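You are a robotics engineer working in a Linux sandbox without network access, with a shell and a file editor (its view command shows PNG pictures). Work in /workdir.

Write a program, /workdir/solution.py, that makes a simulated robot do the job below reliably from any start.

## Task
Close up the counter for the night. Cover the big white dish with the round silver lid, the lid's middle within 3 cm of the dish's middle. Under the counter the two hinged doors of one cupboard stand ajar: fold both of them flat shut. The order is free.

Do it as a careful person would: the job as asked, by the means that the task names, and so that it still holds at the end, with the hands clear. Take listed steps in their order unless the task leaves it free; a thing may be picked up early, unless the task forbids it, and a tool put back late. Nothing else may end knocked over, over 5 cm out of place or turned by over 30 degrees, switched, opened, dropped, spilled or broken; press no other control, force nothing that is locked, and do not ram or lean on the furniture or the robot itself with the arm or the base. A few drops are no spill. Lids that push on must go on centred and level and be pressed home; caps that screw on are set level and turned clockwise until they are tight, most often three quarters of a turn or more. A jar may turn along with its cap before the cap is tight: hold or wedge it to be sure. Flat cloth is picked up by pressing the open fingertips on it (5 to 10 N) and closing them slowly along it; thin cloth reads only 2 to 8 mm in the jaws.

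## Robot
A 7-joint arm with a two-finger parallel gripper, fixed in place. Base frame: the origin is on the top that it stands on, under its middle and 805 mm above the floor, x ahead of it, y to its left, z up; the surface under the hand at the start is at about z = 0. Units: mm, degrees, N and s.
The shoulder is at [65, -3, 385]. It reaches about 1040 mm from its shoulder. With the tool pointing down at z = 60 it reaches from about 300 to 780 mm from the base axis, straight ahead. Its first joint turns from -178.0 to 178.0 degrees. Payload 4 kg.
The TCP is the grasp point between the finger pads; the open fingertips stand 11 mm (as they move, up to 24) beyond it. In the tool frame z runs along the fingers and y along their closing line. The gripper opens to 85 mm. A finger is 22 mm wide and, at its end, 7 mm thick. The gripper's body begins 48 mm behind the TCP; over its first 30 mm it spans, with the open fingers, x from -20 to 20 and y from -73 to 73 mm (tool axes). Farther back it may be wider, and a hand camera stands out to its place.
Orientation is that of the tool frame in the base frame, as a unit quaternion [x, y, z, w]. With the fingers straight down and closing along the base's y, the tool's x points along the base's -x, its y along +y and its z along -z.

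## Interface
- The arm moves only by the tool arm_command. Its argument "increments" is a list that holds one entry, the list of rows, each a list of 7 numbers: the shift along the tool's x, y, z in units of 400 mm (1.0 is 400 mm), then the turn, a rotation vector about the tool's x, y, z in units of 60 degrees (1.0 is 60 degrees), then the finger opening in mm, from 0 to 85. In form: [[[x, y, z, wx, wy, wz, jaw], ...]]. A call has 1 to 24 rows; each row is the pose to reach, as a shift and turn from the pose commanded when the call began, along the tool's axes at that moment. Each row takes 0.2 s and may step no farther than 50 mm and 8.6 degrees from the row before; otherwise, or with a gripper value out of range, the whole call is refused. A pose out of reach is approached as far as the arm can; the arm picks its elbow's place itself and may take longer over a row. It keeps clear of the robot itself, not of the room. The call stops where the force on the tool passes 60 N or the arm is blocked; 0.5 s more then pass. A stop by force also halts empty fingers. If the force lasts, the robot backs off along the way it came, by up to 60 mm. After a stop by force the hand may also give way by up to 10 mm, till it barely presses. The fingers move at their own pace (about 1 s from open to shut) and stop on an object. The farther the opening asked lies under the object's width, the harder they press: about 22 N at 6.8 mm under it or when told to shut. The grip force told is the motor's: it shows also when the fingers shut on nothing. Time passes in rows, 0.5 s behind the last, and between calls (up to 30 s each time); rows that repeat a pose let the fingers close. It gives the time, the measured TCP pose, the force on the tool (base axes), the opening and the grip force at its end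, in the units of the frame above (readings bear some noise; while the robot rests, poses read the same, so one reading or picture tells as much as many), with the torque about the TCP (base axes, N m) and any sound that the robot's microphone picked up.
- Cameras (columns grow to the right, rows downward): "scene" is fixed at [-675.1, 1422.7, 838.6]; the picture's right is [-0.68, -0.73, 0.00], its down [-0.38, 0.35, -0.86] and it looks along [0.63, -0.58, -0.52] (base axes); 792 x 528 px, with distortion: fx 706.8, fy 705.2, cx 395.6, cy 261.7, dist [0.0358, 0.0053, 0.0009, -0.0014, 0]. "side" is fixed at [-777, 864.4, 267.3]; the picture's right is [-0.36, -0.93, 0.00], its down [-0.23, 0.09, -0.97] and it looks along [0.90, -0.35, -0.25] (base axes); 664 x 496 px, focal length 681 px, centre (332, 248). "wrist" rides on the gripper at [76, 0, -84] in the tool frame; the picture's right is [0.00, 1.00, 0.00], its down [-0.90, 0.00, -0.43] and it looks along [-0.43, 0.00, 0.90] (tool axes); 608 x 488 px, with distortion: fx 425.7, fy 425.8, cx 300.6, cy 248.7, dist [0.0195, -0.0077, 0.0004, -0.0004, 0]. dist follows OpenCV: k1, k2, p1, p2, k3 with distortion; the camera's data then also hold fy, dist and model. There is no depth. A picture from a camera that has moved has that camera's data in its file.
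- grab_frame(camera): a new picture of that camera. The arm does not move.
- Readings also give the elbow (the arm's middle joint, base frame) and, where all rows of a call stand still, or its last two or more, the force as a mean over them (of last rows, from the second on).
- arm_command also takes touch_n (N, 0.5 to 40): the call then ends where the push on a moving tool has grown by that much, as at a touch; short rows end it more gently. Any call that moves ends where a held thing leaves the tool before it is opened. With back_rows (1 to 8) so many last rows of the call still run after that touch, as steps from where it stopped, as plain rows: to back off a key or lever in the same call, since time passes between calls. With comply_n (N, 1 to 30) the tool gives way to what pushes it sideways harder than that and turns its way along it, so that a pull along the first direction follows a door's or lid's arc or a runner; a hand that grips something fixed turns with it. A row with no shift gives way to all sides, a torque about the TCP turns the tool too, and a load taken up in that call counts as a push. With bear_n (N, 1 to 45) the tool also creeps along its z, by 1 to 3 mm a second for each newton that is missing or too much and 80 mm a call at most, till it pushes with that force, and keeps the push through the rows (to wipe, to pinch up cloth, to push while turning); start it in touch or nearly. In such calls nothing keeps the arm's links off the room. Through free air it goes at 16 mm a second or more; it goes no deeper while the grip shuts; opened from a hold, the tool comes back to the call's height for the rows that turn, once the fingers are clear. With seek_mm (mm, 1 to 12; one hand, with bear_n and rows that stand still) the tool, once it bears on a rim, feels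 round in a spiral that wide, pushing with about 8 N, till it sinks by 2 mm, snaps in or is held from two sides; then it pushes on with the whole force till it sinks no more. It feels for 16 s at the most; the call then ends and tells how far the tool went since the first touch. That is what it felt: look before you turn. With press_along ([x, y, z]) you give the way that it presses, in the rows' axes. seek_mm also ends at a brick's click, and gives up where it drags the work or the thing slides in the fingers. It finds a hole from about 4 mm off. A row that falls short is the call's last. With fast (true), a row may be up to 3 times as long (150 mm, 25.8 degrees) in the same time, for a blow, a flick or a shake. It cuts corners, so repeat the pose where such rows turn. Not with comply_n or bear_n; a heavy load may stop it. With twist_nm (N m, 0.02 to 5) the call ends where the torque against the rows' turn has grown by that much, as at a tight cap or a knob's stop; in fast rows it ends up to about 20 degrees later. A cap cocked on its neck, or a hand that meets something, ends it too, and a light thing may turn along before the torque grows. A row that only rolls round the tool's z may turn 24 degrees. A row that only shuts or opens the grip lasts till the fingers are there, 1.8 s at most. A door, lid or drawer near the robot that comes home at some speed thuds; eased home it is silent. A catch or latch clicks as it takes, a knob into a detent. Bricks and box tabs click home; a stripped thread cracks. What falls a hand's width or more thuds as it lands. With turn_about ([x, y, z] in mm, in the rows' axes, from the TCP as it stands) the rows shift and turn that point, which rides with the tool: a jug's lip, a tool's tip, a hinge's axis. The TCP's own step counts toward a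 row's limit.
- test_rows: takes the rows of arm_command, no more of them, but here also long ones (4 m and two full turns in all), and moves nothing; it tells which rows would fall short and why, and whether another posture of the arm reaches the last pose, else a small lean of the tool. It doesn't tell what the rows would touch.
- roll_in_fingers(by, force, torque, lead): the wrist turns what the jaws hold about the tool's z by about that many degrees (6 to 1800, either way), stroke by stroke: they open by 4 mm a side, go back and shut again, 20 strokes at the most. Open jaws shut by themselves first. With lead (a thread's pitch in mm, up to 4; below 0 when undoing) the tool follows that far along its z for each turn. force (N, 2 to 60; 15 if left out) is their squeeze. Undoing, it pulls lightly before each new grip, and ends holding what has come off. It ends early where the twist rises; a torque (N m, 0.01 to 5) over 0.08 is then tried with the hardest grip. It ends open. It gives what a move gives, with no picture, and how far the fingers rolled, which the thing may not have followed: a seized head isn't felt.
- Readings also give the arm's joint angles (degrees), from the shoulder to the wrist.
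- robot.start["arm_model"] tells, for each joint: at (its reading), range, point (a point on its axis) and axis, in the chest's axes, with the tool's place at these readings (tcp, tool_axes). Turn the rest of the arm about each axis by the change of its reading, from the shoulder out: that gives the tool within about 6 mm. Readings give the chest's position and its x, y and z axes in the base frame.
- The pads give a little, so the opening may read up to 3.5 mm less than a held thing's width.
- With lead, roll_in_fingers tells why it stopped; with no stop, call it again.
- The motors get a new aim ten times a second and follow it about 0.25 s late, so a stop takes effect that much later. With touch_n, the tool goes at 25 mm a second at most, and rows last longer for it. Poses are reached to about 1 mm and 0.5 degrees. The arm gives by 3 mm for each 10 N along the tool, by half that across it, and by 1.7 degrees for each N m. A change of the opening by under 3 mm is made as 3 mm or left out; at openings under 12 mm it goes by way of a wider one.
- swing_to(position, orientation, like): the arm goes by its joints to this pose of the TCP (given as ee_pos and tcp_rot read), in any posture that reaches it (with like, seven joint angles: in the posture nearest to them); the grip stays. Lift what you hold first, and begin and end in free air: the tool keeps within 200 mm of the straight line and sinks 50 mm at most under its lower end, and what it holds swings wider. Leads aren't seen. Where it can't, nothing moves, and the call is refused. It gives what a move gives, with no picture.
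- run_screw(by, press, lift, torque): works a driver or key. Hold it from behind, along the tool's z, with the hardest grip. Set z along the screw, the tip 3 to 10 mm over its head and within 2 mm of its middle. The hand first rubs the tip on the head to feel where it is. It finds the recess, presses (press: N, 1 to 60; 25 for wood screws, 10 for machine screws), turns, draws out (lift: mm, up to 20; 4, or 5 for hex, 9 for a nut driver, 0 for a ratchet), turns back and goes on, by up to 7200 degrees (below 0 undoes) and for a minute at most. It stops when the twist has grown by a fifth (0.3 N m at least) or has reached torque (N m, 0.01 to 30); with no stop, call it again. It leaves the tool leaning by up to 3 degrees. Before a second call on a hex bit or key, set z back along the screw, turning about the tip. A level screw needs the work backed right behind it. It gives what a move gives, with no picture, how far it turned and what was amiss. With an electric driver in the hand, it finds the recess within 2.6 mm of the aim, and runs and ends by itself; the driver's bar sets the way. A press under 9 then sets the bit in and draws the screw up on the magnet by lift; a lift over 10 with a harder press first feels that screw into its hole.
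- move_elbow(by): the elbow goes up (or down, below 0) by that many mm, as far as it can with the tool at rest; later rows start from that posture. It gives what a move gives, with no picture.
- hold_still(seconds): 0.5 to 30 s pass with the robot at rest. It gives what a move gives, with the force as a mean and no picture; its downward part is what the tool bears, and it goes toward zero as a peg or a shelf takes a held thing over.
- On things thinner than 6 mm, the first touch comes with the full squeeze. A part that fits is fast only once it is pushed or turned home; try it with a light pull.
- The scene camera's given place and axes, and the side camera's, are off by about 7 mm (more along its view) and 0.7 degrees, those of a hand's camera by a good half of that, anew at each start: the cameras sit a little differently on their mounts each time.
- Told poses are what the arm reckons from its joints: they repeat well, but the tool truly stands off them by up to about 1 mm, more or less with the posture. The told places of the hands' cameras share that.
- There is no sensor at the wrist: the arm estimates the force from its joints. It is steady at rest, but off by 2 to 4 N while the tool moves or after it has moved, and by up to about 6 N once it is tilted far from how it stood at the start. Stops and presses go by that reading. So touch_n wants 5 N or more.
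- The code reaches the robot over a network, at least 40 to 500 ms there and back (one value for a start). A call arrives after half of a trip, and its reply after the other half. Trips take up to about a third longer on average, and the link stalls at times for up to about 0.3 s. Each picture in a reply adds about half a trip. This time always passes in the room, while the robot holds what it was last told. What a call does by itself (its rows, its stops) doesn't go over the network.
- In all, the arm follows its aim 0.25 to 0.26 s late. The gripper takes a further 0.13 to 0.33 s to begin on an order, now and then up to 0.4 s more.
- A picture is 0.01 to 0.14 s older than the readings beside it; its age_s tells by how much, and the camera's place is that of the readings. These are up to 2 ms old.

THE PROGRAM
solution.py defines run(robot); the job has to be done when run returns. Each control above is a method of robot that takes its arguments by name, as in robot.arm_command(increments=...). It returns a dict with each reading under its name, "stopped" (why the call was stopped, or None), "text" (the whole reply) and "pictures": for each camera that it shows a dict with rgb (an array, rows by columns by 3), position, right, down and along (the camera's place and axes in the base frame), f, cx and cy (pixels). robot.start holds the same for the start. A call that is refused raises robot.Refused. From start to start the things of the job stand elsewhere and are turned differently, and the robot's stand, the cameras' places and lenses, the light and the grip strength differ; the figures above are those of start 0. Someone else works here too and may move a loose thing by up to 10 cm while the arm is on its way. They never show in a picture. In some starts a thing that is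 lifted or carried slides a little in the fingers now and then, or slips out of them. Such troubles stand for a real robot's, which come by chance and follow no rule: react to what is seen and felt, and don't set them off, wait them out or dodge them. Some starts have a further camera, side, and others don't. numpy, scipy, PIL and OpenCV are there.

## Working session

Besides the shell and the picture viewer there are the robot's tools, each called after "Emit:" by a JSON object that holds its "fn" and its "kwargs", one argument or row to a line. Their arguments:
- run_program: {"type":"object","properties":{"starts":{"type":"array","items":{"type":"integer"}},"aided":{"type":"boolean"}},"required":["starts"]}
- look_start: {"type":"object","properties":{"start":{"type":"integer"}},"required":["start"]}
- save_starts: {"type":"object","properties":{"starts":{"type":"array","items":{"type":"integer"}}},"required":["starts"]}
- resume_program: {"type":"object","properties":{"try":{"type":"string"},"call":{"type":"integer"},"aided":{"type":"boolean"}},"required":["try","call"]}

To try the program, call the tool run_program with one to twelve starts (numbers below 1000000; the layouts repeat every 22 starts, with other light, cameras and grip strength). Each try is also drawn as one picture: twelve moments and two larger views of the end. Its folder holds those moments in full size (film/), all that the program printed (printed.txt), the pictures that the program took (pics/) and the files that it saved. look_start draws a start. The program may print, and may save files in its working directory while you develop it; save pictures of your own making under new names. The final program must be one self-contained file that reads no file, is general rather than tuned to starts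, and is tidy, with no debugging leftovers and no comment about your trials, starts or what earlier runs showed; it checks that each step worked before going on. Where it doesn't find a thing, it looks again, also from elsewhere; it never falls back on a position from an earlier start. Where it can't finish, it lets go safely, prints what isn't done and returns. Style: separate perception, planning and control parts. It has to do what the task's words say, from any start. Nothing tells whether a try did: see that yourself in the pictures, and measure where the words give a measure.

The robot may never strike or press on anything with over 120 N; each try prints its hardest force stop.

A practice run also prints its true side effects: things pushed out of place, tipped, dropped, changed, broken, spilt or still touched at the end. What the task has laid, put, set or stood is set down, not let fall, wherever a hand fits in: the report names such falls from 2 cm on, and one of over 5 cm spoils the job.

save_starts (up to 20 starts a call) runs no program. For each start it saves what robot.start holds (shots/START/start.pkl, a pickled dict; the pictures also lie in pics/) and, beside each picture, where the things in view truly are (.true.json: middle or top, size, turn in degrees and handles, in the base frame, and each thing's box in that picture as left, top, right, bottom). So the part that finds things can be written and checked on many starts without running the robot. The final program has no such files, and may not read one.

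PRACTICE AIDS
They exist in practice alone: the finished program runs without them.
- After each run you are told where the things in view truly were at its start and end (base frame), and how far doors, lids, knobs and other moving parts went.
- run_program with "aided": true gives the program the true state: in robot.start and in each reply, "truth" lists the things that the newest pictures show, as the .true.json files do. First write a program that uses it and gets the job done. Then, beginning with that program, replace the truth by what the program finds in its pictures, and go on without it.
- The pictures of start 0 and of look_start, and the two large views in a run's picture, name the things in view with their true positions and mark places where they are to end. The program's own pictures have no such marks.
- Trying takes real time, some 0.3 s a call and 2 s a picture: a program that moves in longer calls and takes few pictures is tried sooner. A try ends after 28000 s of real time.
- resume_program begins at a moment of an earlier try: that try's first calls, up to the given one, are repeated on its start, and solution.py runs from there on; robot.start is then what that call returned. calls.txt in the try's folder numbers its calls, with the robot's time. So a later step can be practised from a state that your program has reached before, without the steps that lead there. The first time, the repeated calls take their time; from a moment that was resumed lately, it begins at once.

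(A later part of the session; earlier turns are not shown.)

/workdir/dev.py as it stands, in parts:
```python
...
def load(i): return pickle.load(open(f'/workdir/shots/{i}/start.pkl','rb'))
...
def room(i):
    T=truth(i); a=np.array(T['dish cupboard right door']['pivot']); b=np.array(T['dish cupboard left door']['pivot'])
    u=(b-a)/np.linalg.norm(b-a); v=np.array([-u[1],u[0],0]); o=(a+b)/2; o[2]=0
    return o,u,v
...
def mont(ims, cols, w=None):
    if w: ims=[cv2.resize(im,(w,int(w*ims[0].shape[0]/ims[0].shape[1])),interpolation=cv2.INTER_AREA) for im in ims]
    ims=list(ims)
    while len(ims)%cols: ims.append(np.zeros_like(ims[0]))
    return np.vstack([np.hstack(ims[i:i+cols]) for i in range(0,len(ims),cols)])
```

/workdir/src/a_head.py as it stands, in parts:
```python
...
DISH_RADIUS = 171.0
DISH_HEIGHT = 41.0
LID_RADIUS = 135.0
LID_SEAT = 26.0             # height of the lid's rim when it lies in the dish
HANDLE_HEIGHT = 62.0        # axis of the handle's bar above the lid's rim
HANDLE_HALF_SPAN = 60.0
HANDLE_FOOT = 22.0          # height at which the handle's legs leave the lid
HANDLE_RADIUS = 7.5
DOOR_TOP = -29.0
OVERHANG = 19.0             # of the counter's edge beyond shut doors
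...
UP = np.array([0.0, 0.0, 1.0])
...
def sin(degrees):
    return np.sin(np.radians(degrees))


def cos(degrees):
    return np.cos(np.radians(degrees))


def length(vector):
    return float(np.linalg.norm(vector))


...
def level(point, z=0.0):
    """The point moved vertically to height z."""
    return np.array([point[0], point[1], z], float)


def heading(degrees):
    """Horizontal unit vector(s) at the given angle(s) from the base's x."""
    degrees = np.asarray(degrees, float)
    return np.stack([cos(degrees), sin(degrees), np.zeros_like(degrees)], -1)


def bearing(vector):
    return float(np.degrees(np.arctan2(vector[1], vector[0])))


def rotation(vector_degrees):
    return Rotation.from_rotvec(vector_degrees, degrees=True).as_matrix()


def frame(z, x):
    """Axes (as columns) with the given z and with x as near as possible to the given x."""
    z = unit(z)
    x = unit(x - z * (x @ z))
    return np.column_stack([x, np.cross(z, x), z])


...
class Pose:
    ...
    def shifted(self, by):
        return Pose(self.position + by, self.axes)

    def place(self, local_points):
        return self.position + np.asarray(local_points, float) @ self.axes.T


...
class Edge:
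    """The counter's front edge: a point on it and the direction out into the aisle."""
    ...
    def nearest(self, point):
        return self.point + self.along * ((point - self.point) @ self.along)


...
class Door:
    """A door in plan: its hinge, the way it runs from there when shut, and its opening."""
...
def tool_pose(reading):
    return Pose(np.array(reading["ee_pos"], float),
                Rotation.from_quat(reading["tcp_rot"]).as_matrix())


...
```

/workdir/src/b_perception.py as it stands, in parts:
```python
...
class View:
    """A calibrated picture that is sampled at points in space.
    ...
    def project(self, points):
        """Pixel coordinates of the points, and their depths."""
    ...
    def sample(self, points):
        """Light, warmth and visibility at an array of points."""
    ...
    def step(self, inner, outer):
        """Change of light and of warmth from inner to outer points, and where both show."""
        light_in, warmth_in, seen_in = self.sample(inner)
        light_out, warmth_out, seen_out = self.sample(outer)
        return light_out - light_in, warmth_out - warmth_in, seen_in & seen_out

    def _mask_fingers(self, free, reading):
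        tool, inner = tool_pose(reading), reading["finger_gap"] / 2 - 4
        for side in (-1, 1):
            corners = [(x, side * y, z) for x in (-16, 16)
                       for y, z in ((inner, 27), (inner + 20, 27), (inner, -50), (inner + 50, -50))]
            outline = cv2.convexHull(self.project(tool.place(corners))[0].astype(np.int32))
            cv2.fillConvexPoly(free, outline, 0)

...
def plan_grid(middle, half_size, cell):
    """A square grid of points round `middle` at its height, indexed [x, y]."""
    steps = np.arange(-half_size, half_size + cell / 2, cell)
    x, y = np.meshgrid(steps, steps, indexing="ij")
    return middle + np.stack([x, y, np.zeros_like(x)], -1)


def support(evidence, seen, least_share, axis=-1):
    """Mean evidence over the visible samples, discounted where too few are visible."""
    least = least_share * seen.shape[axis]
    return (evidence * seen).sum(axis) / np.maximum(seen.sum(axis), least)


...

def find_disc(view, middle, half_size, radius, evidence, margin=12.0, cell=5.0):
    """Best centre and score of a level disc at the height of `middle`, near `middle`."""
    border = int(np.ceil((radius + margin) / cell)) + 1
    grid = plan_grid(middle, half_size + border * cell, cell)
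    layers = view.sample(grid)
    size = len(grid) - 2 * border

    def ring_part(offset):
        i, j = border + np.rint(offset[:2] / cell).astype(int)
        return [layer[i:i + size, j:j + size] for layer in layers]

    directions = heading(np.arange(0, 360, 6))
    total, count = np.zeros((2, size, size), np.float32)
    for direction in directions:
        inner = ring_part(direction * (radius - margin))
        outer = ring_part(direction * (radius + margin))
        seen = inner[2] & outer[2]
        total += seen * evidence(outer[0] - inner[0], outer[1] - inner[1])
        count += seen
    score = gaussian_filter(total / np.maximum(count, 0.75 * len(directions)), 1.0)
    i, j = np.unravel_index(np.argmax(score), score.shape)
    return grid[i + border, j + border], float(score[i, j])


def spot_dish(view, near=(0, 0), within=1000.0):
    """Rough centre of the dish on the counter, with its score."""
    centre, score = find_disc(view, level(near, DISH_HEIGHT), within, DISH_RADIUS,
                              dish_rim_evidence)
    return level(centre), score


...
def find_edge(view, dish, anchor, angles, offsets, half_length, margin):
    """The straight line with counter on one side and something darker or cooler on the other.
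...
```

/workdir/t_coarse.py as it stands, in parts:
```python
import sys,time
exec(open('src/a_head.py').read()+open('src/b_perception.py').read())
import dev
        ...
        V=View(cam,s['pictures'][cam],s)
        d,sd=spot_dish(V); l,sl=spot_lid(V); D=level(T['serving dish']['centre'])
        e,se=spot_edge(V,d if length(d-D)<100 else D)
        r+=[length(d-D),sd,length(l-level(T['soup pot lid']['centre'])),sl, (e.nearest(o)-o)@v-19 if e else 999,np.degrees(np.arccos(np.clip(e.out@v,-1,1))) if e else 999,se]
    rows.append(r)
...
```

```bash
cd /workdir; cat >> src/b_perception.py <<'E'


def measure_edge(view, dish, rough, within):
    """The counter's front edge, seen from right above it; None if it does not show."""
    anchor = rough.nearest(view.position)
    angles = bearing(rough.out) + np.arange(-8, 8.1, 0.5)
    edge, score = find_edge(view, dish, anchor, angles, np.arange(-within, within, 1.0), 280.0, 3.0)
    return edge if score > 0.45 else None


def find_door(view, edge, run):
    """The door whose top runs out from under the counter along `run`, dark against the floor."""
    hinges = (edge.nearest(view.position) - OVERHANG * edge.out + DOOR_TOP * UP
              + np.arange(-800.0, 200.0, 4.0)[:, None] * run)
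    stations = np.arange(0.0, 650.0, 5.0)
    best, best_length = None, 100.0
    for angle in np.arange(4.0, 60.0, 0.5):
        normal = cos(angle) * edge.out - sin(angle) * run
        tops = hinges[:, None] + stations[:, None] * (cos(angle) * run + sin(angle) * edge.out)
        light, warmth, seen = view.step(tops - 2 * normal, tops + 2 * normal)
        wide_light, wide_warmth, wide_seen = view.step(tops - 8 * normal, tops + 8 * normal)
        sharp = np.clip(light / 0.35 - warmth / 0.25, 0, 1)
        broad = np.clip(wide_light / 0.35 - wide_warmth / 0.25, 0, 1)
        counted = seen & wide_seen & (stations * sin(angle) > OVERHANG + 8)
        votes = np.where(counted, 2 * sharp * broad - 1, 0.0)
        traced = 5.0 * np.cumsum(votes, axis=1)
        traced[:, stations < 250] = 0
        k, end = np.unravel_index(np.argmax(traced), traced.shape)
        if traced[k, end] > best_length and counted[k, end:end + 4].all():
            best = Door(level(hinges[k]), run, float(stations[end]), float(angle))
            best_length = traced[k, end]
    return best


def find_doors(view, edge):
    """The doors that stand ajar, as seen from above the counter's edge."""
    doors = [find_door(view, edge, side * edge.along) for side in (1, -1)]
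    return [door for door in doors if door is not None]


def measure_dish(view, near, within=150.0):
    """Centre of the dish from an ellipse through its rim; None if too little of it shows."""
    centre, score = find_disc(view, level(near, DISH_HEIGHT), within, DISH_RADIUS,
                              dish_rim_evidence, margin=10.0, cell=3.0)
    if score < 0.45:
        return None
    angles = np.arange(0.0, 360.0, 3.0)
    radii = np.arange(DISH_RADIUS - 16, DISH_RADIUS + 16, 0.5)
    spokes = heading(angles)[:, None]
    rim = centre + spokes * radii[:, None]
    light, _, seen = view.step(rim - 2 * spokes, rim + 2 * spokes)
    good = seen.all(axis=1) & (light.min(axis=1) < -0.1)
    if good.mean() < 0.5:
        return None
    found, angles = radii[np.argmin(light, axis=1)][good], angles[good]
    terms = np.column_stack([cos(angles), sin(angles), cos(2 * angles), sin(2 * angles),
                             np.ones(len(angles))])
    fit = least_squares(lambda c: terms @ c - found, [0, 0, 0, 0, DISH_RADIUS],
                        loss="cauchy", f_scale=1.5)
    if np.mean(np.abs(fit.fun) < 3) < 0.6:
        return None
    return level(centre) + level(fit.x)


# The lid's frame has its origin in the middle of the handle's bar, x along the bar and z up.
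RIM_OUTWARD = heading(np.arange(0, 360, 6))
RIM_POINTS = LID_RADIUS * RIM_OUTWARD - HANDLE_HEIGHT * UP
BAR_POINTS = np.linspace(-48, 48, 13)[:, None] * heading(0)
LEG_POINTS = np.array([(side * HANDLE_HALF_SPAN, 0, z - HANDLE_HEIGHT)
                       for side in (-1, 1) for z in np.linspace(HANDLE_FOOT + 6, 46, 3)])


def darkness(view, points, across, offset=HANDLE_RADIUS + 5):
    """How much darker the points are than both their sides (0 to 1), and where that shows."""
    light, _, seen = view.sample(points)
    left, _, seen_left = view.sample(points - offset * across)
    right, _, seen_right = view.sample(points + offset * across)
    return np.clip((np.minimum(left, right) - light) / 0.6, 0, 1), seen & seen_left & seen_right


def across_sight(view, points, direction):
    """Unit vectors square to a tube's direction and to the line of sight."""
    across = np.cross(points - view.position, direction)
    return across / np.linalg.norm(across, axis=-1, keepdims=True)


def find_bars(view, near, within, count=3):
    """Places and directions of dark, level bars of the handle's size near a point."""
    cell = 2.5
    grid = plan_grid(level(near, HANDLE_HEIGHT + 12), within, cell)
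    yaws = np.arange(0.0, 180.0, 7.5)
    reach = int(55 / cell)
    scores = []
    for yaw in yaws:
        dark, seen = darkness(view, grid, heading(yaw + 90), offset=15.0)
        line = np.zeros((2 * reach + 1,) * 2, np.float32)
        i, j = (reach + np.rint(np.linspace(-reach, reach, 61)[:, None] * heading(yaw)[:2])).T
        line[i.astype(int), j.astype(int)] = 1
        scores.append(cv2.filter2D((dark * seen).astype(np.float32), -1, line / line.sum(),
                                   borderType=cv2.BORDER_CONSTANT))
    scores = np.array(scores)
    best = gaussian_filter(scores.max(axis=0), 1.0)
    peaks = np.argwhere((best == maximum_filter(best, 25)) & (best > 0.3))
    peaks = sorted(peaks, key=lambda peak: -best[tuple(peak)])[:count]
    return [(grid[i, j], yaws[np.argmax(scores[:, i, j])]) for i, j in peaks]


def lid_scores(view, positions, axes, margin):
    """Support for the rim and for the handle of the lid at each of the poses."""
    def turned(points):
        return np.einsum("nij,kj->nki", axes, points)

    rim, outward = positions[:, None] + turned(RIM_POINTS), turned(RIM_OUTWARD)
    light, warmth, seen = view.step(rim - margin * outward, rim + margin * outward)
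    contrast = np.clip(np.abs(light) / 0.4 + np.maximum(warmth, 0) / 0.15, 0, 1)
    bar = positions[:, None] + turned(BAR_POINTS)
    dark, bar_seen = darkness(view, bar, across_sight(view, bar, axes[:, None, :, 0]))
    return support(contrast, seen, 0.6), support(dark, bar_seen, 0.7)


def guess_lids(views, bar, yaw, count=4):
    """The likeliest lid poses that put the handle where the first view shows a bar."""
    sight = bar - views[0].position
    slants = np.arange(-16.0, 17.0, 4.0)
    tilts = [rotation((a, b, 0)) @ rotation(yaw * UP)
             for a in slants for b in slants if np.hypot(a, b) < 18.5]
    spots = [bar + sight * (z - bar[2]) / sight[2] + shift * heading(yaw)
             for z in HANDLE_HEIGHT + np.arange(0, 45, 8.7) for shift in np.arange(-21, 22, 7)]
    positions = np.repeat(spots, len(tilts), axis=0)
    axes = np.tile(tilts, (len(spots), 1, 1))
    lowest = positions[:, 2] - HANDLE_HEIGHT - LID_RADIUS * np.hypot(axes[:, 0, 2], axes[:, 1, 2])
    positions, axes = positions[lowest > -8], axes[lowest > -8]
    total = 0
    for view in views:
        rim, handle = lid_scores(view, positions, axes, margin=5.0)
        total = total + rim + 0.3 * handle
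    return [Pose(positions[k], axes[k]) for k in np.argsort(-total)[:count]]


def lid_outline_matches(view, lid, search):
    """Model points of the lid, each with the picture line on which it is actually seen."""
    shifts = np.linspace(-search, search, 41)[:, None]
    model, seen_at, directions = [], [], []

    def keep(local, across, response, seen):
        good = seen.all(axis=1) & (response.max(axis=1) > 0.25)
        nearest_strong = response - 0.1 * np.abs(shifts.T) / search
        found = lid.place(local) + shifts[np.argmax(nearest_strong, axis=1)] * across
        model.append(local[good])
        seen_at.append(found[good])
        return good

    outward = RIM_OUTWARD @ lid.axes.T
    trial = lid.place(RIM_POINTS)[:, None] + shifts * outward[:, None]
    light, warmth, seen = view.step(trial - 1.5 * outward[:, None], trial + 1.5 * outward[:, None])
    good = keep(RIM_POINTS, outward, np.hypot(light / 0.3, np.maximum(warmth, 0) / 0.12), seen)
    directions.append(np.cross(lid.axes[:, 2], outward)[good])

    for local, direction in ((BAR_POINTS, lid.axes[:, 0]), (LEG_POINTS, lid.axes[:, 2])):
        across = across_sight(view, lid.place(local), direction)
        trial = lid.place(local)[:, None] + shifts * across[:, None]
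        flank, core = (HANDLE_RADIUS + 2.5) * across[:, None], (HANDLE_RADIUS - 2.5) * across[:, None]
        left, _, seen_left = view.step(trial - core, trial - flank)
        right, _, seen_right = view.step(trial + core, trial + flank)
        response = np.sqrt(np.maximum(left, 0) * np.maximum(right, 0))
        good = keep(local, across, response, seen_left & seen_right)
        directions.append(np.tile(direction, (good.sum(), 1)))

    seen_at = np.vstack(seen_at)
    return np.vstack(model), seen_at, across_sight(view, seen_at, np.vstack(directions))


def fit_lid(views, lid):
    """Refine a lid pose on the outlines of its rim and handle; also the share that fits."""
    for search in (12.0, 8.0, 5.0, 4.0):
        matches = [lid_outline_matches(view, lid, search) for view in views]
        model, seen_at, normals = (np.vstack(part) for part in zip(*matches))
        if len(model) < 20:
            return lid, 0.0

        def moved(change):
            return Pose(lid.position + change[:3], rotation(change[3:]) @ lid.axes)

        def misfit(change):
            return np.append(((moved(change).place(model) - seen_at) * normals).sum(1), 0.05 * change)

        fit = least_squares(misfit, np.zeros(6), loss="cauchy", f_scale=search / 4)
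        lid = moved(fit.x)
    possible = len(views) * (len(RIM_POINTS) + len(BAR_POINTS) + len(LEG_POINTS))
    return lid, float(np.sum(np.abs(fit.fun[:-6]) < 1.5) / possible)


def handle_shows(view, lid):
    """Whether the handle's bar is seen where the lid's pose puts it."""
    return lid_scores(view, lid.position[None], lid.axes[None], margin=3.0)[1][0] > 0.5


def measure_lid(views, near, within=220.0):
    """Pose of the lid, level or leaning, from one or more close views; None if not found."""
    best, best_share = None, 0.5
    for bar, yaw in find_bars(views[0], near, within):
        for guess in guess_lids(views, bar, yaw):
            lid, share = fit_lid(views, guess)
            if share > best_share and all(handle_shows(view, lid) for view in views):
                best, best_share = lid, share
    return best


def lid_middle(lid):
    return level(lid.place(-HANDLE_HEIGHT / 2 * UP))


def lid_tilt(lid):
    return float(np.degrees(np.arccos(np.clip(lid.axes[2, 2], -1, 1))))
E
cat > t_fine.py <<'E'
import sys,time,glob,pickle
exec(open('src/a_head.py').read()+open('src/b_perception.py').read())
import dev
np.set_printoptions(precision=1,suppress=True,linewidth=200)
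def ld(f):
    d=pickle.load(open(f,'rb')); return View('wrist',d['pic'],d['last']),d['T']
for run in sorted(glob.glob('runs/004_*')):
    i=int(run.split('start')[1]); o,u,v=dev.room(i); fs=sorted(glob.glob(run+'/v_*.pkl')); print('==',i)
    for k,f in enumerate(fs):
        tag=f.split('_')[-1][:-4]
        if tag not in('dish','check','doors','doors2','lidA'): continue
        V,T=ld(f); D=level(T['serving dish']['centre']); t0=time.time()
        L=T['soup pot lid']
        def rep(lid):
            if lid is None: return 'None'
            return f"{lid.position-np.array(L['handles'][0])} tilt {lid_tilt(lid):.1f}/{L['tilt']} yaw {(bearing(lid.axes[:,0])-L['yaw']+90)%180-90:.1f}"
        if tag in('dish','check'):
            d=measure_dish(V,D+[30,-40,0]); print(tag,None if d is None else (d-D)[:2],end=' ')
            if tag=='check': print(rep(measure_lid([V],D)),end=' ')
        if tag.startswith('doors') and i!=3:
            e=measure_edge(V,D,Edge(o+60*v,rotation(3*UP)@v),130)
            print(tag,'edge',round((e.nearest(o)-o)@v,1),round(bearing(e.out)-bearing(v),1),[(np.array([(d.hinge-o)@u,(d.shut_end-o)@u,d.angle])) for d in find_doors(V,e)],end=' ')
        if tag=='lidA':
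            V2,_=ld(fs[k+1]); near=level(L['centre'])+[40,30,0]
            print('lid2',rep(measure_lid([V,V2],near)),'| lid1',rep(measure_lid([V],near)),end=' ')
        print(f'{time.time()-t0:.1f}s')
E
python3 t_fine.py; python3 -c "
import cv2; cv2.imwrite('tmp/a.png',cv2.resize(cv2.imread('shots/83/pics/000_scene.png'),(600,400)))"
```

```text
== 0
dish [-1.  -2.5] 0.0s
doors edge 16.6 0.0 [array([-395.6,   -5.6,   15. ]), array([336.4, -13.6,  14.5])] 3.4s
doors2 edge 17.6 0.0 [] 3.4s
lid2 [ 3.5 -4.1 -2.4] tilt 1.1/0 yaw 0.8 | lid1 [ 3.7 -3.4 -3.5] tilt 0.4/0 yaw 0.7 1.5s
check [-1.1 -2.4] [ 3.1 -4.8 -2.6] tilt 0.6/0 yaw -0.2 0.5s
== 1
dish [-6.8  2.6] 0.0s
doors edge 19.9 -0.5 [array([-409.8,   -9.8,   15. ]), array([346.2,  -8.8,  14.5])] 3.0s
doors2 edge 20.9 -0.5 [] 3.2s
lid2 [-7.   4.3  7.7] tilt 0.2/0 yaw -0.5 | lid1 [-7.1  4.3  9.9] tilt 0.2/0 yaw -0.6 1.0s
check [-7.1  2.4] [-5.7  3.8 10.9] tilt 0.5/0 yaw -0.9 0.5s
== 10
dish [4.9 0.8] 0.0s
doors edge 21.9 -0.5 [array([-402.,   -2.,   15.]), array([354. ,  -6. ,  14.5])] 3.2s
doors2 edge 22.9 -0.5 [] 3.2s
lid2 [6.4 2.  8.5] tilt 0.3/0 yaw -0.0 | lid1 [6.7 1.5 8.7] tilt 0.2/0 yaw -0.3 1.4s
check [5.3 0.9] None 0.5s
== 12
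dish [ 2.7 -5.1] 0.0s
doors edge 14.1 0.5 [array([-411.5,   -1.6,   14.5]), array([348.4,  -6.6,  15. ])] 3.3s
doors2 edge 16.1 0.5 [] 3.5s
lid2 [ 0.2 -1.1 11.3] tilt 1.2/0 yaw -0.5 | lid1 [ 0.6 -1.2 13.8] tilt 0.7/0 yaw 0.9 1.1s
check [ 1.5 -4.7] None 0.4s
lid2 None | lid1 [ 2.1 -1.9 13.9] tilt 0.6/0 yaw 0.7 1.4s
check [ 2.7 -5. ] [ 2.8 -3.1 13.8] tilt 0.2/0 yaw 0.3 0.4s
== 14
dish [-0.8  2.2] 0.0s
doors edge 18.1 0.5 [array([-412.9,   -7.9,   14. ]), array([335.1,  -4.9,  14.5])] 3.2s
doors2 edge 19.1 0.5 [] 3.1s
lid2 [-4.5 -1.6 -2.3] tilt 1.4/0 yaw 0.3 | lid1 [-3.1 -0.9 -5.6] tilt 0.2/0 yaw 0.4 1.5s
check [-1.1  2.4] [-4.  -0.4 -5.2] tilt 0.6/0 yaw 0.0 0.5s
== 24
dish [ 3.9 -4.8] 0.0s
doors edge 11.5 0.0 [array([-400.8,   -5.8,   15. ]), array([335.2,  -9.8,  15. ])] 3.8s
doors2 edge 13.4 0.0 [] 3.5s
lid2 [ 6.2 -4.9  1.2] tilt 0.7/0 yaw 1.0 | lid1 [ 5.8 -4.7  0.9] tilt 1.0/0 yaw 0.8 1.6s
check [ 3.8 -4.9] [ 4.8 -6.3  1.2] tilt 0.1/0 yaw -0.2 0.5s
== 3
dish [ 0.1 -4.7] 0.0s
0.0s
0.0s
lid2 None | lid1 None 2.7s
check None None 0.5s
lid2 None | lid1 None 1.5s
check None None 0.3s
lid2 [-0.3  2.   3.2] tilt 8.9/9 yaw 0.1 | lid1 [-0.7  2.4  3.4] tilt 8.8/9 yaw 0.1 1.7s
check [-0.1  4.8] [1.9 3.8 3.2] tilt 3.3/2 yaw -0.6 0.4s
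== 4
dish [ 4.3 -3.2] 0.0s
doors edge 15.5 0.0 [array([-404.4,    0.6,   14.5]), array([343.6,  -6.4,  15. ])] 3.3s
doors2 edge 16.4 0.0 [] 3.4s
lid2 None | lid1 [ 5.6 -1.6  9.9] tilt 0.9/0 yaw 0.5 1.7s
check [ 4.2 -2.8] None 0.6s
```

View /workdir/tmp/a.png

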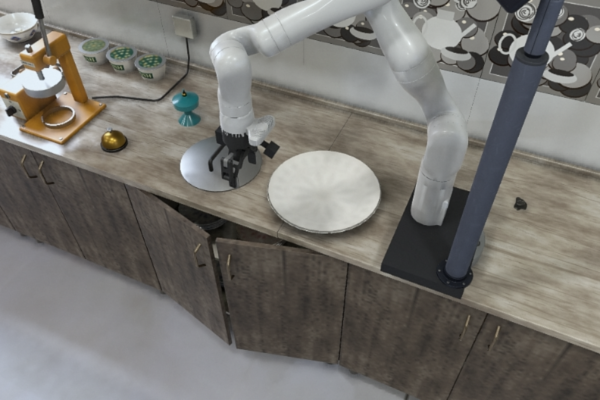

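```bash
cd /workdir; cat > t_dbg.py <<'E'
import sys,time,glob,pickle
exec(open('src/a_head.py').read()+open('src/b_perception.py').read())
import dev
np.set_printoptions(precision=1,suppress=True,linewidth=200)
def ld(f):
    d=pickle.load(open(glob.glob(f)[0],'rb')); return View('wrist',d['pic'],d['last']),d['T']
ims=[]
for fs in (['runs/004_start10/*check*'],['runs/004_start4/*lidA*','runs/004_start4/*lidB*'],['runs/004_start12/*14_lidA*','runs/004_start12/*15_lidB*']):
    Vs=[ld(f)[0] for f in fs]; T=ld(fs[0])[1]; near=level(T['soup pot lid']['centre'])
    bars=find_bars(Vs[0],near,220); print(fs,near,bars)
    best=None
    for b,y in bars:
        for g in guess_lids(Vs,b,y):
            l,s=fit_lid(Vs,g); print('  ',g.position,round(lid_tilt(g)),l.position,round(lid_tilt(l),1),round(s,2),[np.round(lid_scores(V,l.position[None],l.axes[None],3.0),2).ravel().tolist() for V in Vs])
            if best is None or s>best[0]: best=s,l
    V=Vs[-1]; im=V.picture['rgb'][:,:,::-1].copy(); im[V.layers[...,2]<1]//=2
    if best:
      for p in V.project(best[1].place(np.vstack([RIM_POINTS,BAR_POINTS,LEG_POINTS])))[0]: cv2.circle(im,tuple(int(c) for c in p),2,(0,0,255),-1)
    ims.append(im)
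cv2.imwrite('tmp/a.png',dev.mont(ims,3,520))
E
python3 t_dbg.py
```

```text
['runs/004_start10/*check*'] [ 216. -251.    0.] [(array([ 213.5, -246. ,   74. ]), np.float64(127.5))]
   [ 226.4 -253.1   88.1] 4 [ 224.3 -248.2   92.3] 1.5 0.9 [[0.83, 0.45]]
   [ 220.5 -239.4   96.8] 4 [ 224.3 -248.2   92.3] 1.6 0.9 [[0.83, 0.44]]
   [ 229.1 -250.5   96.8] 4 [ 224.3 -248.2   92.2] 1.5 0.9 [[0.83, 0.44]]
   [ 227.5 -242.5  105.5] 0 [ 224.3 -248.2   92.3] 1.5 0.9 [[0.83, 0.45]]
['runs/004_start4/*lidA*', 'runs/004_start4/*lidB*'] [750. -30.   0.] [(array([752.5, -15. ,  74. ]), np.float64(90.0)), (array([580.,   5.,  74.]), np.float64(90.0))]
   [752.8 -30.4  70.7] 0 [755.4 -30.4  66.2] 1.7 0.75 [[0.96, 1.0], [0.95, 0.34]]
   [752.8 -23.4  70.7] 4 [755.4 -30.4  66.2] 1.7 0.74 [[0.96, 1.0], [0.95, 0.33]]
   [753.5 -34.   62. ] 0 [755.5 -30.4  66.1] 1.7 0.75 [[0.96, 1.0], [0.95, 0.34]]
   [752.8 -37.4  70.7] 4 [755.4 -30.4  66.1] 1.7 0.73 [[0.96, 1.0], [0.95, 0.35]]
   [594.5  -4.9 105.5] 16 [597.5   8.7 116.7] 12.5 0.16 [[0.13, 0.56], [0.38, 0.0]]
   [590.5  -1.   96.8] 18 [589.1  -2.9  98.4] 18.6 0.16 [[0.14, 0.56], [0.32, 0.0]]
   [594.5  -4.9 105.5] 16 [588.7  -1.   97.5] 18.8 0.2 [[0.17, 0.57], [0.33, 0.0]]
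   [594.5  -4.9 105.5] 13 [588.9  -3.7  97.7] 18.5 0.16 [[0.17, 0.54], [0.31, 0.0]]
['runs/004_start12/*14_lidA*', 'runs/004_start12/*15_lidB*'] [799. -38.   0.] [(array([799. , -30.5,  74. ]), np.float64(90.0)), (array([666.5,  14.5,  74. ]), np.float64(105.0))]
   [799.5 -32.   70.7] 4 [801.4 -38.6  67.9] 2.0 0.66 [[0.93, 0.98], [0.91, 0.07]]
   [799.5 -39.   70.7] 0 [801.3 -38.5  67.9] 2.1 0.67 [[0.94, 0.98], [0.91, 0.07]]
   [801. -43.  62.] 0 [801.3 -38.6  68. ] 2.0 0.66 [[0.93, 0.98], [0.91, 0.06]]
   [799.5 -46.   70.7] 0 [801.3 -38.6  67.9] 2.0 0.67 [[0.94, 0.98], [0.9, 0.07]]
   [678.4  10.7 105.5] 16 [674.1  28.5 114.2] 23.3 0.14 [[0.28, 0.39], [0.36, 0.0]]
   [678.4  10.7 105.5] 16 [671.3  33.1 107.4] 24.2 0.13 [[0.29, 0.43], [0.35, 0.01]]
   [680.2   4.  105.5] 12 [674.4  25.1 111. ] 20.2 0.15 [[0.32, 0.42], [0.36, 0.03]]
   [677.9   1.3  96.8] 13 [666.8  14.3  84.3] 20.0 0.15 [[0.27, 0.23], [0.34, 0.0]]
```

View /workdir/tmp/a.png

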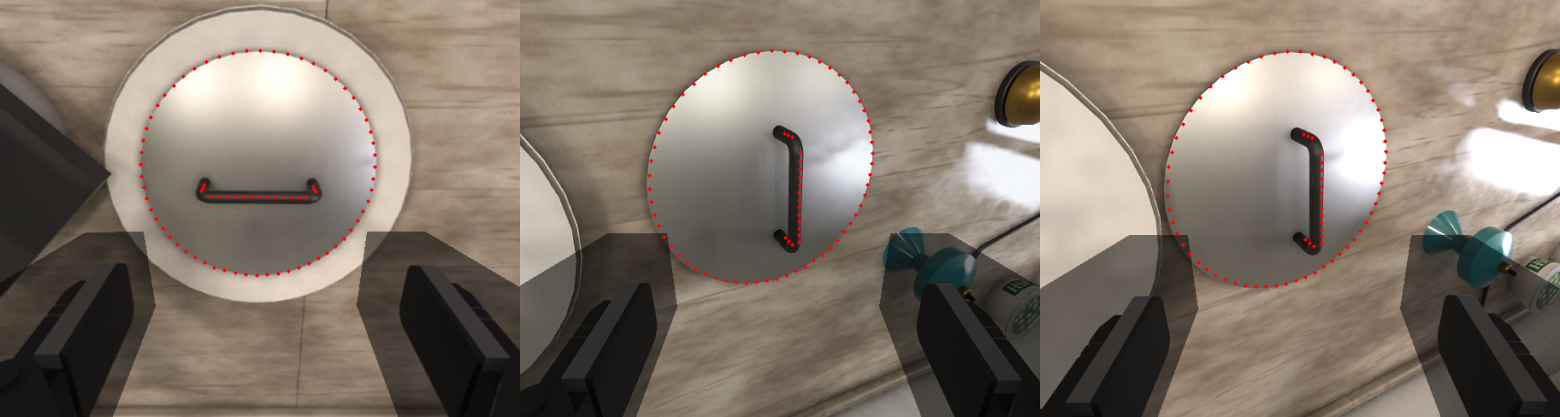

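```bash
cd /workdir; python3 - <<'E'
s=open('src/b_perception.py').read()
def rep(a,b):
    global s
    assert s.count(a)==1,a
    s=s.replace(a,b)
rep('''        tool, inner = tool_pose(reading), reading["finger_gap"] / 2 - 4
        for side in (-1, 1):
            corners = [(x, side * y, z) for x in (-16, 16)
                       for y, z in ((inner, 27), (inner + 20, 27), (inner, -50), (inner + 50, -50))]
''','''        tool, gap = tool_pose(reading), reading["finger_gap"]
        inner, tip = gap / 2 - 4, 28 - 12 * (gap / 85) ** 2
        profile = ((inner, tip), (inner + 18, tip), (inner, -50), (inner + 50, -50))
        for side in (-1, 1):
            corners = [(x, side * y, z) for x in (-15, 15) for y, z in profile]
''')
rep('''        sharp = np.clip(light / 0.35 - warmth / 0.25, 0, 1)
        broad = np.clip(wide_light / 0.35 - wide_warmth / 0.25, 0, 1)
        counted = seen & wide_seen & (stations * sin(angle) > OVERHANG + 8)
        votes = np.where(counted, 2 * sharp * broad - 1, 0.0)
''','''        far_light, far_warmth, far_seen = view.step(tops + 8 * normal, tops + 26 * normal)
        outline = (floor_evidence(light, warmth) * floor_evidence(wide_light, wide_warmth)
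                   * (1 - far_seen * floor_evidence(far_light, far_warmth) ** 2))
        counted = seen & wide_seen & (stations * sin(angle) > OVERHANG + 8)
        votes = np.where(counted, 2 * outline - 1, 0.0)
''')
rep('''def find_disc(''','''def floor_evidence(light_step, warmth_step):
    """The floor is brighter and cooler than a door."""
    return np.clip(light_step / 0.35 - warmth_step / 0.25, 0, 1)


def find_disc(''')
rep("np.arange(-800.0, 200.0, 4.0)","np.arange(-750.0, 0.0, 5.0)")
i=s.index('def darkness(')
s=s[:i]+'''def darkness(view, points, across, offset=HANDLE_RADIUS + 5):
    """How much darker a tube is than both its sides (0 to 1), and where that shows."""
    samples = [view.sample(points + shift * across) for shift in (-offset, offset, -4.0, 4.0)]
    left, right, near_left, near_right = (sample[0] for sample in samples)
    contrast = np.minimum(left, right) - (near_left + near_right) / 2
    return np.clip(contrast / 0.5, 0, 1), np.all([sample[2] for sample in samples], axis=0)


def across_sight(view, points, direction):
    """Unit vectors square to a tube's direction and to the line of sight."""
    across = np.cross(points - view.position, direction)
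    return across / np.linalg.norm(across, axis=-1, keepdims=True)


def find_bars(view, near, within, count=3):
    """Places and directions of dark, level bars of the handle's size near a point."""
    cell = 2.5
    grid = plan_grid(level(near, HANDLE_HEIGHT + 12), within, cell)
    yaws = np.arange(0.0, 180.0, 7.5)
    half = int(55 / cell)
    scores = []
    for yaw in yaws:
        dark, seen = darkness(view, grid, heading(yaw + 90), offset=15.0)
        line = np.zeros((2 * half + 1,) * 2, np.float32)
        i, j = (half + np.rint(np.linspace(-half, half, 61)[:, None] * heading(yaw)[:2])).T
        line[i.astype(int), j.astype(int)] = 1
        scores.append(cv2.filter2D((dark * seen).astype(np.float32), -1, line / line.sum(),
                                   borderType=cv2.BORDER_CONSTANT))
    scores = np.array(scores)
    best = gaussian_filter(scores.max(axis=0), 1.0)
    peaks = np.argwhere((best == maximum_filter(best, 25)) & (best > 0.25))
    peaks = sorted(peaks, key=lambda peak: -best[tuple(peak)])[:count]
    return [(grid[i, j], yaws[np.argmax(scores[:, i, j])]) for i, j in peaks]


def guess_lids(view, bar, yaw, count=6):
    """The lid poses, level or leaning, whose rims fit best with the handle at a seen bar."""
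    sight = bar - view.position
    slants = np.arange(-16.0, 17.0, 4.0)
    tilts = [rotation((a, b, 0)) @ rotation(yaw * UP)
             for a in slants for b in slants if np.hypot(a, b) < 18.5]
    spots = [bar + sight * (z - bar[2]) / sight[2] + shift * heading(yaw)
             for z in HANDLE_HEIGHT + np.arange(-9, 55, 9) for shift in np.arange(-21, 22, 7)]
    positions, axes = np.repeat(spots, len(tilts), axis=0), np.tile(tilts, (len(spots), 1, 1))
    rim = positions[:, None] + np.einsum("nij,kj->nki", axes, RIM_POINTS)
    outward = np.einsum("nij,kj->nki", axes, RIM_OUTWARD)
    light, warmth, seen = view.step(rim - 5 * outward, rim + 5 * outward)
    contrast = np.clip(np.abs(light) / 0.4 + np.maximum(warmth, 0) / 0.15, 0, 1)
    scores = support(contrast, seen, 0.6) * (rim[..., 2].min(axis=1) > -20)
    return [Pose(positions[k], axes[k]) for k in np.argsort(-scores)[:count]]


def match_lid_outline(view, lid, search):
    """Points of the lid's model, where each is seen, and the outline's normal there."""
    shifts = np.linspace(-search, search, 41)[:, None]

    def strongest(local, trials, tangents, response, seen):
        good = seen.all(axis=1) & (response.max(axis=1) > 0.25)
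        choice = np.argmax(response - 0.1 * np.abs(shifts.T) / search, axis=1)
        found = trials[np.arange(len(local)), choice]
        return local[good], found[good], across_sight(view, found, tangents)[good]

    outward = (RIM_OUTWARD @ lid.axes.T)[:, None]
    trials = lid.place(RIM_POINTS)[:, None] + shifts * outward
    light, warmth, seen = view.step(trials - 1.5 * outward, trials + 1.5 * outward)
    parts = [strongest(RIM_POINTS, trials, np.cross(lid.axes[:, 2], outward[:, 0]),
                       np.hypot(light / 0.3, np.maximum(warmth, 0) / 0.12), seen)]
    for local, tangent in ((BAR_POINTS, lid.axes[:, 0]), (LEG_POINTS, lid.axes[:, 2])):
        across = across_sight(view, lid.place(local), tangent)[:, None]
        trials = lid.place(local)[:, None] + shifts * across
        core, flank = (HANDLE_RADIUS - 2.5) * across, (HANDLE_RADIUS + 2.5) * across
        left, _, seen_left = view.step(trials - core, trials - flank)
        right, _, seen_right = view.step(trials + core, trials + flank)
        response = np.sqrt(np.maximum(left, 0) * np.maximum(right, 0))
        parts.append(strongest(local, trials, tangent, response, seen_left & seen_right))
    return [np.vstack(column) for column in zip(*parts)]


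def fit_lid(view, lid):
    """Refine a lid pose on the outlines of its rim and handle; also the share that fits."""
    for search in (12.0, 8.0, 5.0, 4.0):
        model, found, normals = match_lid_outline(view, lid, search)
        if len(model) < 20:
            return lid, 0.0

        def moved(change):
            return Pose(lid.position + change[:3], rotation(change[3:]) @ lid.axes)

        def misfit(change):
            gaps = ((moved(change).place(model) - found) * normals).sum(axis=1)
            return np.append(gaps, 0.05 * change)

        fit = least_squares(misfit, np.zeros(6), loss="cauchy", f_scale=search / 4)
        lid = moved(fit.x)
    possible = len(RIM_POINTS) + len(BAR_POINTS) + len(LEG_POINTS)
    return lid, float(np.sum(np.abs(fit.fun[:-6]) < 1.5) / possible)


def measure_lid(view, near, within=250.0):
    """Pose of the lid from a close view; None if it is not found."""
    best, best_share = None, 0.5
    for bar, yaw in find_bars(view, near, within):
        for guess in guess_lids(view, bar, yaw):
            lid, share = fit_lid(view, guess)
            points = lid.place(BAR_POINTS)
            handle = support(*darkness(view, points, across_sight(view, points, lid.axes[:, 0])), 0.7)
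            if share > best_share and handle > 0.35:
                best, best_share = lid, share
    return best


def handle_shift(view, lid):
    """How far the handle lies from the given pose, along and across its bar.

    This is for views from very near, which show only the handle's +x end.
    None if the handle is not about there.
    """
    across = across_sight(view, lid.place((35, 0, 0)), lid.axes[:, 0])
    shifts = np.arange(-18.0, 18.5, 0.5)
    stretch = lid.place(np.linspace(24, 44, 9)[:, None] * heading(0))
    dark, seen = darkness(view, stretch + shifts[:, None, None] * across, across, offset=11.0)
    scores = gaussian_filter(support(dark, seen, 0.5), 4.0)
    if scores.max() < 0.3:
        return None
    sideways = shifts[np.argmax(scores)]

    stations = np.arange(30.0, 100.0, 0.5)
    axis = lid.place(stations[:, None] * heading(0)) + sideways * across
    light, _, seen = view.step(axis - 3 * lid.axes[:, 0], axis + 3 * lid.axes[:, 0])
    rise = gaussian_filter(light * seen, 2.0)
    if rise.max() < 0.35:
        return None
    return stations[np.argmax(rise)] - (HANDLE_HALF_SPAN + HANDLE_RADIUS), sideways


def lid_middle(lid):
    return level(lid.place(-HANDLE_HEIGHT / 2 * UP))


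def lid_tilt(lid):
    return float(np.degrees(np.arccos(np.clip(lid.axes[2, 2], -1, 1))))


def settle(lid, dish, camera):
    """The lid slid along the line of sight till it rests on the counter or in the dish.

    Range is the least certain part of a single view, and what the lid lies on fixes it.
    """
    if lid_tilt(lid) < 3:
        lid = Pose(lid.position, frame(UP, lid.axes[:, 0]))
        in_dish = length(lid_middle(lid) - dish) < DISH_RADIUS
        rise = (LID_SEAT if in_dish else 0.0) + HANDLE_HEIGHT - lid.position[2]
    else:
        lowest = min(lid.place(RIM_POINTS), key=lambda point: point[2])
        from_centre = length(level(lowest) - dish)
        ground = np.interp(from_centre, (0, LID_RADIUS, DISH_RADIUS),
                           (DISH_FLOOR, LID_SEAT, DISH_HEIGHT), right=0.0)
        rise = ground - lowest[2]
    sight = lid.position - camera
    return lid.shifted(sight * np.clip(rise, -18, 18) / sight[2])
'''
open('src/b_perception.py','w').write(s)
h=open('src/a_head.py').read().replace("DISH_HEIGHT = 41.0\n","DISH_HEIGHT = 41.0\nDISH_FLOOR = 12.0           # height of the dish's inside at its middle\n")
open('src/a_head.py','w').write(h)
E
cat > t_fine.py <<'E'
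import sys,time,glob,pickle
exec(open('src/a_head.py').read()+open('src/b_perception.py').read())
import dev
np.set_printoptions(precision=1,suppress=True,linewidth=200)
def ld(f):
    d=pickle.load(open(f,'rb')); return View('scene' if 'scene' in f else 'wrist',d['pic'],d['last']),d['T'],d['last']
for run in sorted(glob.glob('runs/004_*')):
    i=int(run.split('start')[1]); o,u,v=dev.room(i); fs=sorted(glob.glob(run+'/v_*.pkl')); print('\n==',i,end=' ')
    s=dev.load(i); d0,_=spot_dish(View('scene',s['pictures']['scene'],s)); lid=None
    for k,f in enumerate(fs):
        tag=f.split('_')[-1][:-4]
        V,T,last=ld(f); D=level(T['serving dish']['centre']); L=T['soup pot lid']
        def rep(lid):
            if lid is None: return 'None'
            lid=settle(lid,D,V.position)
            return f"{lid.position-np.array(L['handles'][0])} t{lid_tilt(lid):.0f}/{L['tilt']}"
        if tag=='check': print('check',rep(measure_lid(V,D)),end=' ')
        if tag.startswith('doors') and i!=3:
            e=measure_edge(V,D,Edge(o+60*v,rotation(3*UP)@v),130)
            print(tag,*[(np.array([(d.hinge-o)@u,(d.shut_end-o)@u,d.angle])) for d in find_doors(V,e)],end=' ')
        if tag=='lidA':
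            lid=measure_lid(V,level(L['centre'])+[40,30,0]); print('\n  lid',rep(lid),end=' ')
            if lid and lid.axes[:,0]@tool_pose(last).axes[:,0]<0: lid=Pose(lid.position,lid.axes*[-1,-1,1])
        if tag in('pre','grip','lift','carry') and lid:
            tp=tool_pose(last); l=lid
            if tag=='grip': rel=Pose(tp.axes.T@(lid.position-tp.position),tp.axes.T@lid.axes)
            if tag in('lift','carry'): l=Pose(tp.place(rel.position),tp.axes@rel.axes)
            r=handle_shift(V,l); print(tag,None if r is None else np.array(r),end=' ')
        if 'scene' in tag:
            d,sc=spot_dish(V,d0,150); print(tag,(d-d0)[:2],round(sc,2),end=' ')
E
python3 t_fine.py
```

```text
== 0 doors [-398.6   -8.6   15. ] [391.4   1.4  15. ] doors2 
  lid [ 0.1 -2.7  3. ] t0/0 pre [-0.5 -1. ] grip [ 1. -2.] lift [ 1. -2.] liftscene [0. 0.] 0.88 carry [ 1.  -0.5] carryscene [-10.  15.] 0.57 check [ 1.7 -3.4  2. ] t0/0 
== 1 doors [-415.8  -10.8   15. ] [399.2  -5.8  15. ] doors2 
  lid [-6.2  1.2  3. ] t0/0 pre [0. 1.] grip [1.  0.5] lift [ 0.5 -1. ] liftscene [0. 0.] 0.99 carry [1. 1.] carryscene [ 0. -5.] 0.9 check [-5.9 -0.1  2. ] t0/0 
== 10 doors [-401.   -1.   15.] [399.    9.   15.5] doors2 
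  lid [ 5.  -0.2  3. ] t0/0 pre [-0.5 -0.5] grip [0. 0.] lift [0.  0.5] liftscene [0. 0.] 0.98 carry [1.  1.5] carryscene [0. 0.] 0.76 check [6.9 1.7 2. ] t0/0 
== 12 doors [-408.5   -3.6   15. ] [396.4  36.4  15.5] doors2 
  lid [ 3.8 -6.5  3. ] t0/0 pre [-0.5 -2. ] grip None lift None liftscene [0. 0.] 0.97 check None 
  lid [ 4.  -7.2  3. ] t0/0 pre [ 1.  -2.5] grip [ 4. -3.] lift [ 4.  -3.5] liftscene [0. 0.] 0.97 carry [ 4.  -3.5] carryscene [ 0. -5.] 0.9 check [ 3.  -8.6  2. ] t0/0 
== 14 doors [-399.9   -9.9   15. ] [365.1   0.1  16. ] doors2 
  lid [-1.   2.6  3. ] t0/0 pre [ 1.  -1.5] grip [2.5 0.5] lift [3.  0.5] liftscene [0. 0.] 0.99 carry [ 2.5 -0.5] carryscene [ 0. -5.] 0.68 check [-1.8  1.8  2. ] t0/0 
== 24 doors [-399.8   -4.8   15. ] [385.2  30.2  15.5] doors2 
  lid [ 4.7 -4.6  3. ] t0/0 pre [ 1.5 -3.5] grip [ 5. -4.] lift [ 5. -5.] liftscene [ 0. -5.] 0.97 carry [ 4.5 -2.5] carryscene [-5.  5.] 0.65 check [ 4.6 -6.1  2. ] t0/0 
== 3 
  lid None liftscene [5. 5.] 0.94 check None 
  lid None liftscene [0. 0.] 0.97 carryscene [0. 0.] 0.97 check None 
  lid [0.7 1.6 2. ] t9/9 pre [ 5.5 -0.5] grip None lift None liftscene [0. 0.] 0.88 carry None carryscene [0. 0.] 0.77 check [1.5 5.5 7.7] t3/2 
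== 4 doors [-404.4    0.6   14.5] [410.6   5.6  15. ] doors2 
  lid [ 6.2 -4.8  3. ] t0/0 pre [ 2.  -2.5] grip [ 3.5 -3.5] lift [ 3.5 -3.5] liftscene [0. 0.] 0.99 carry [ 3.  -1.5] carryscene [0. 0.] 0.75 check [ 4.5 -1.4  2. ] t0/0 
```

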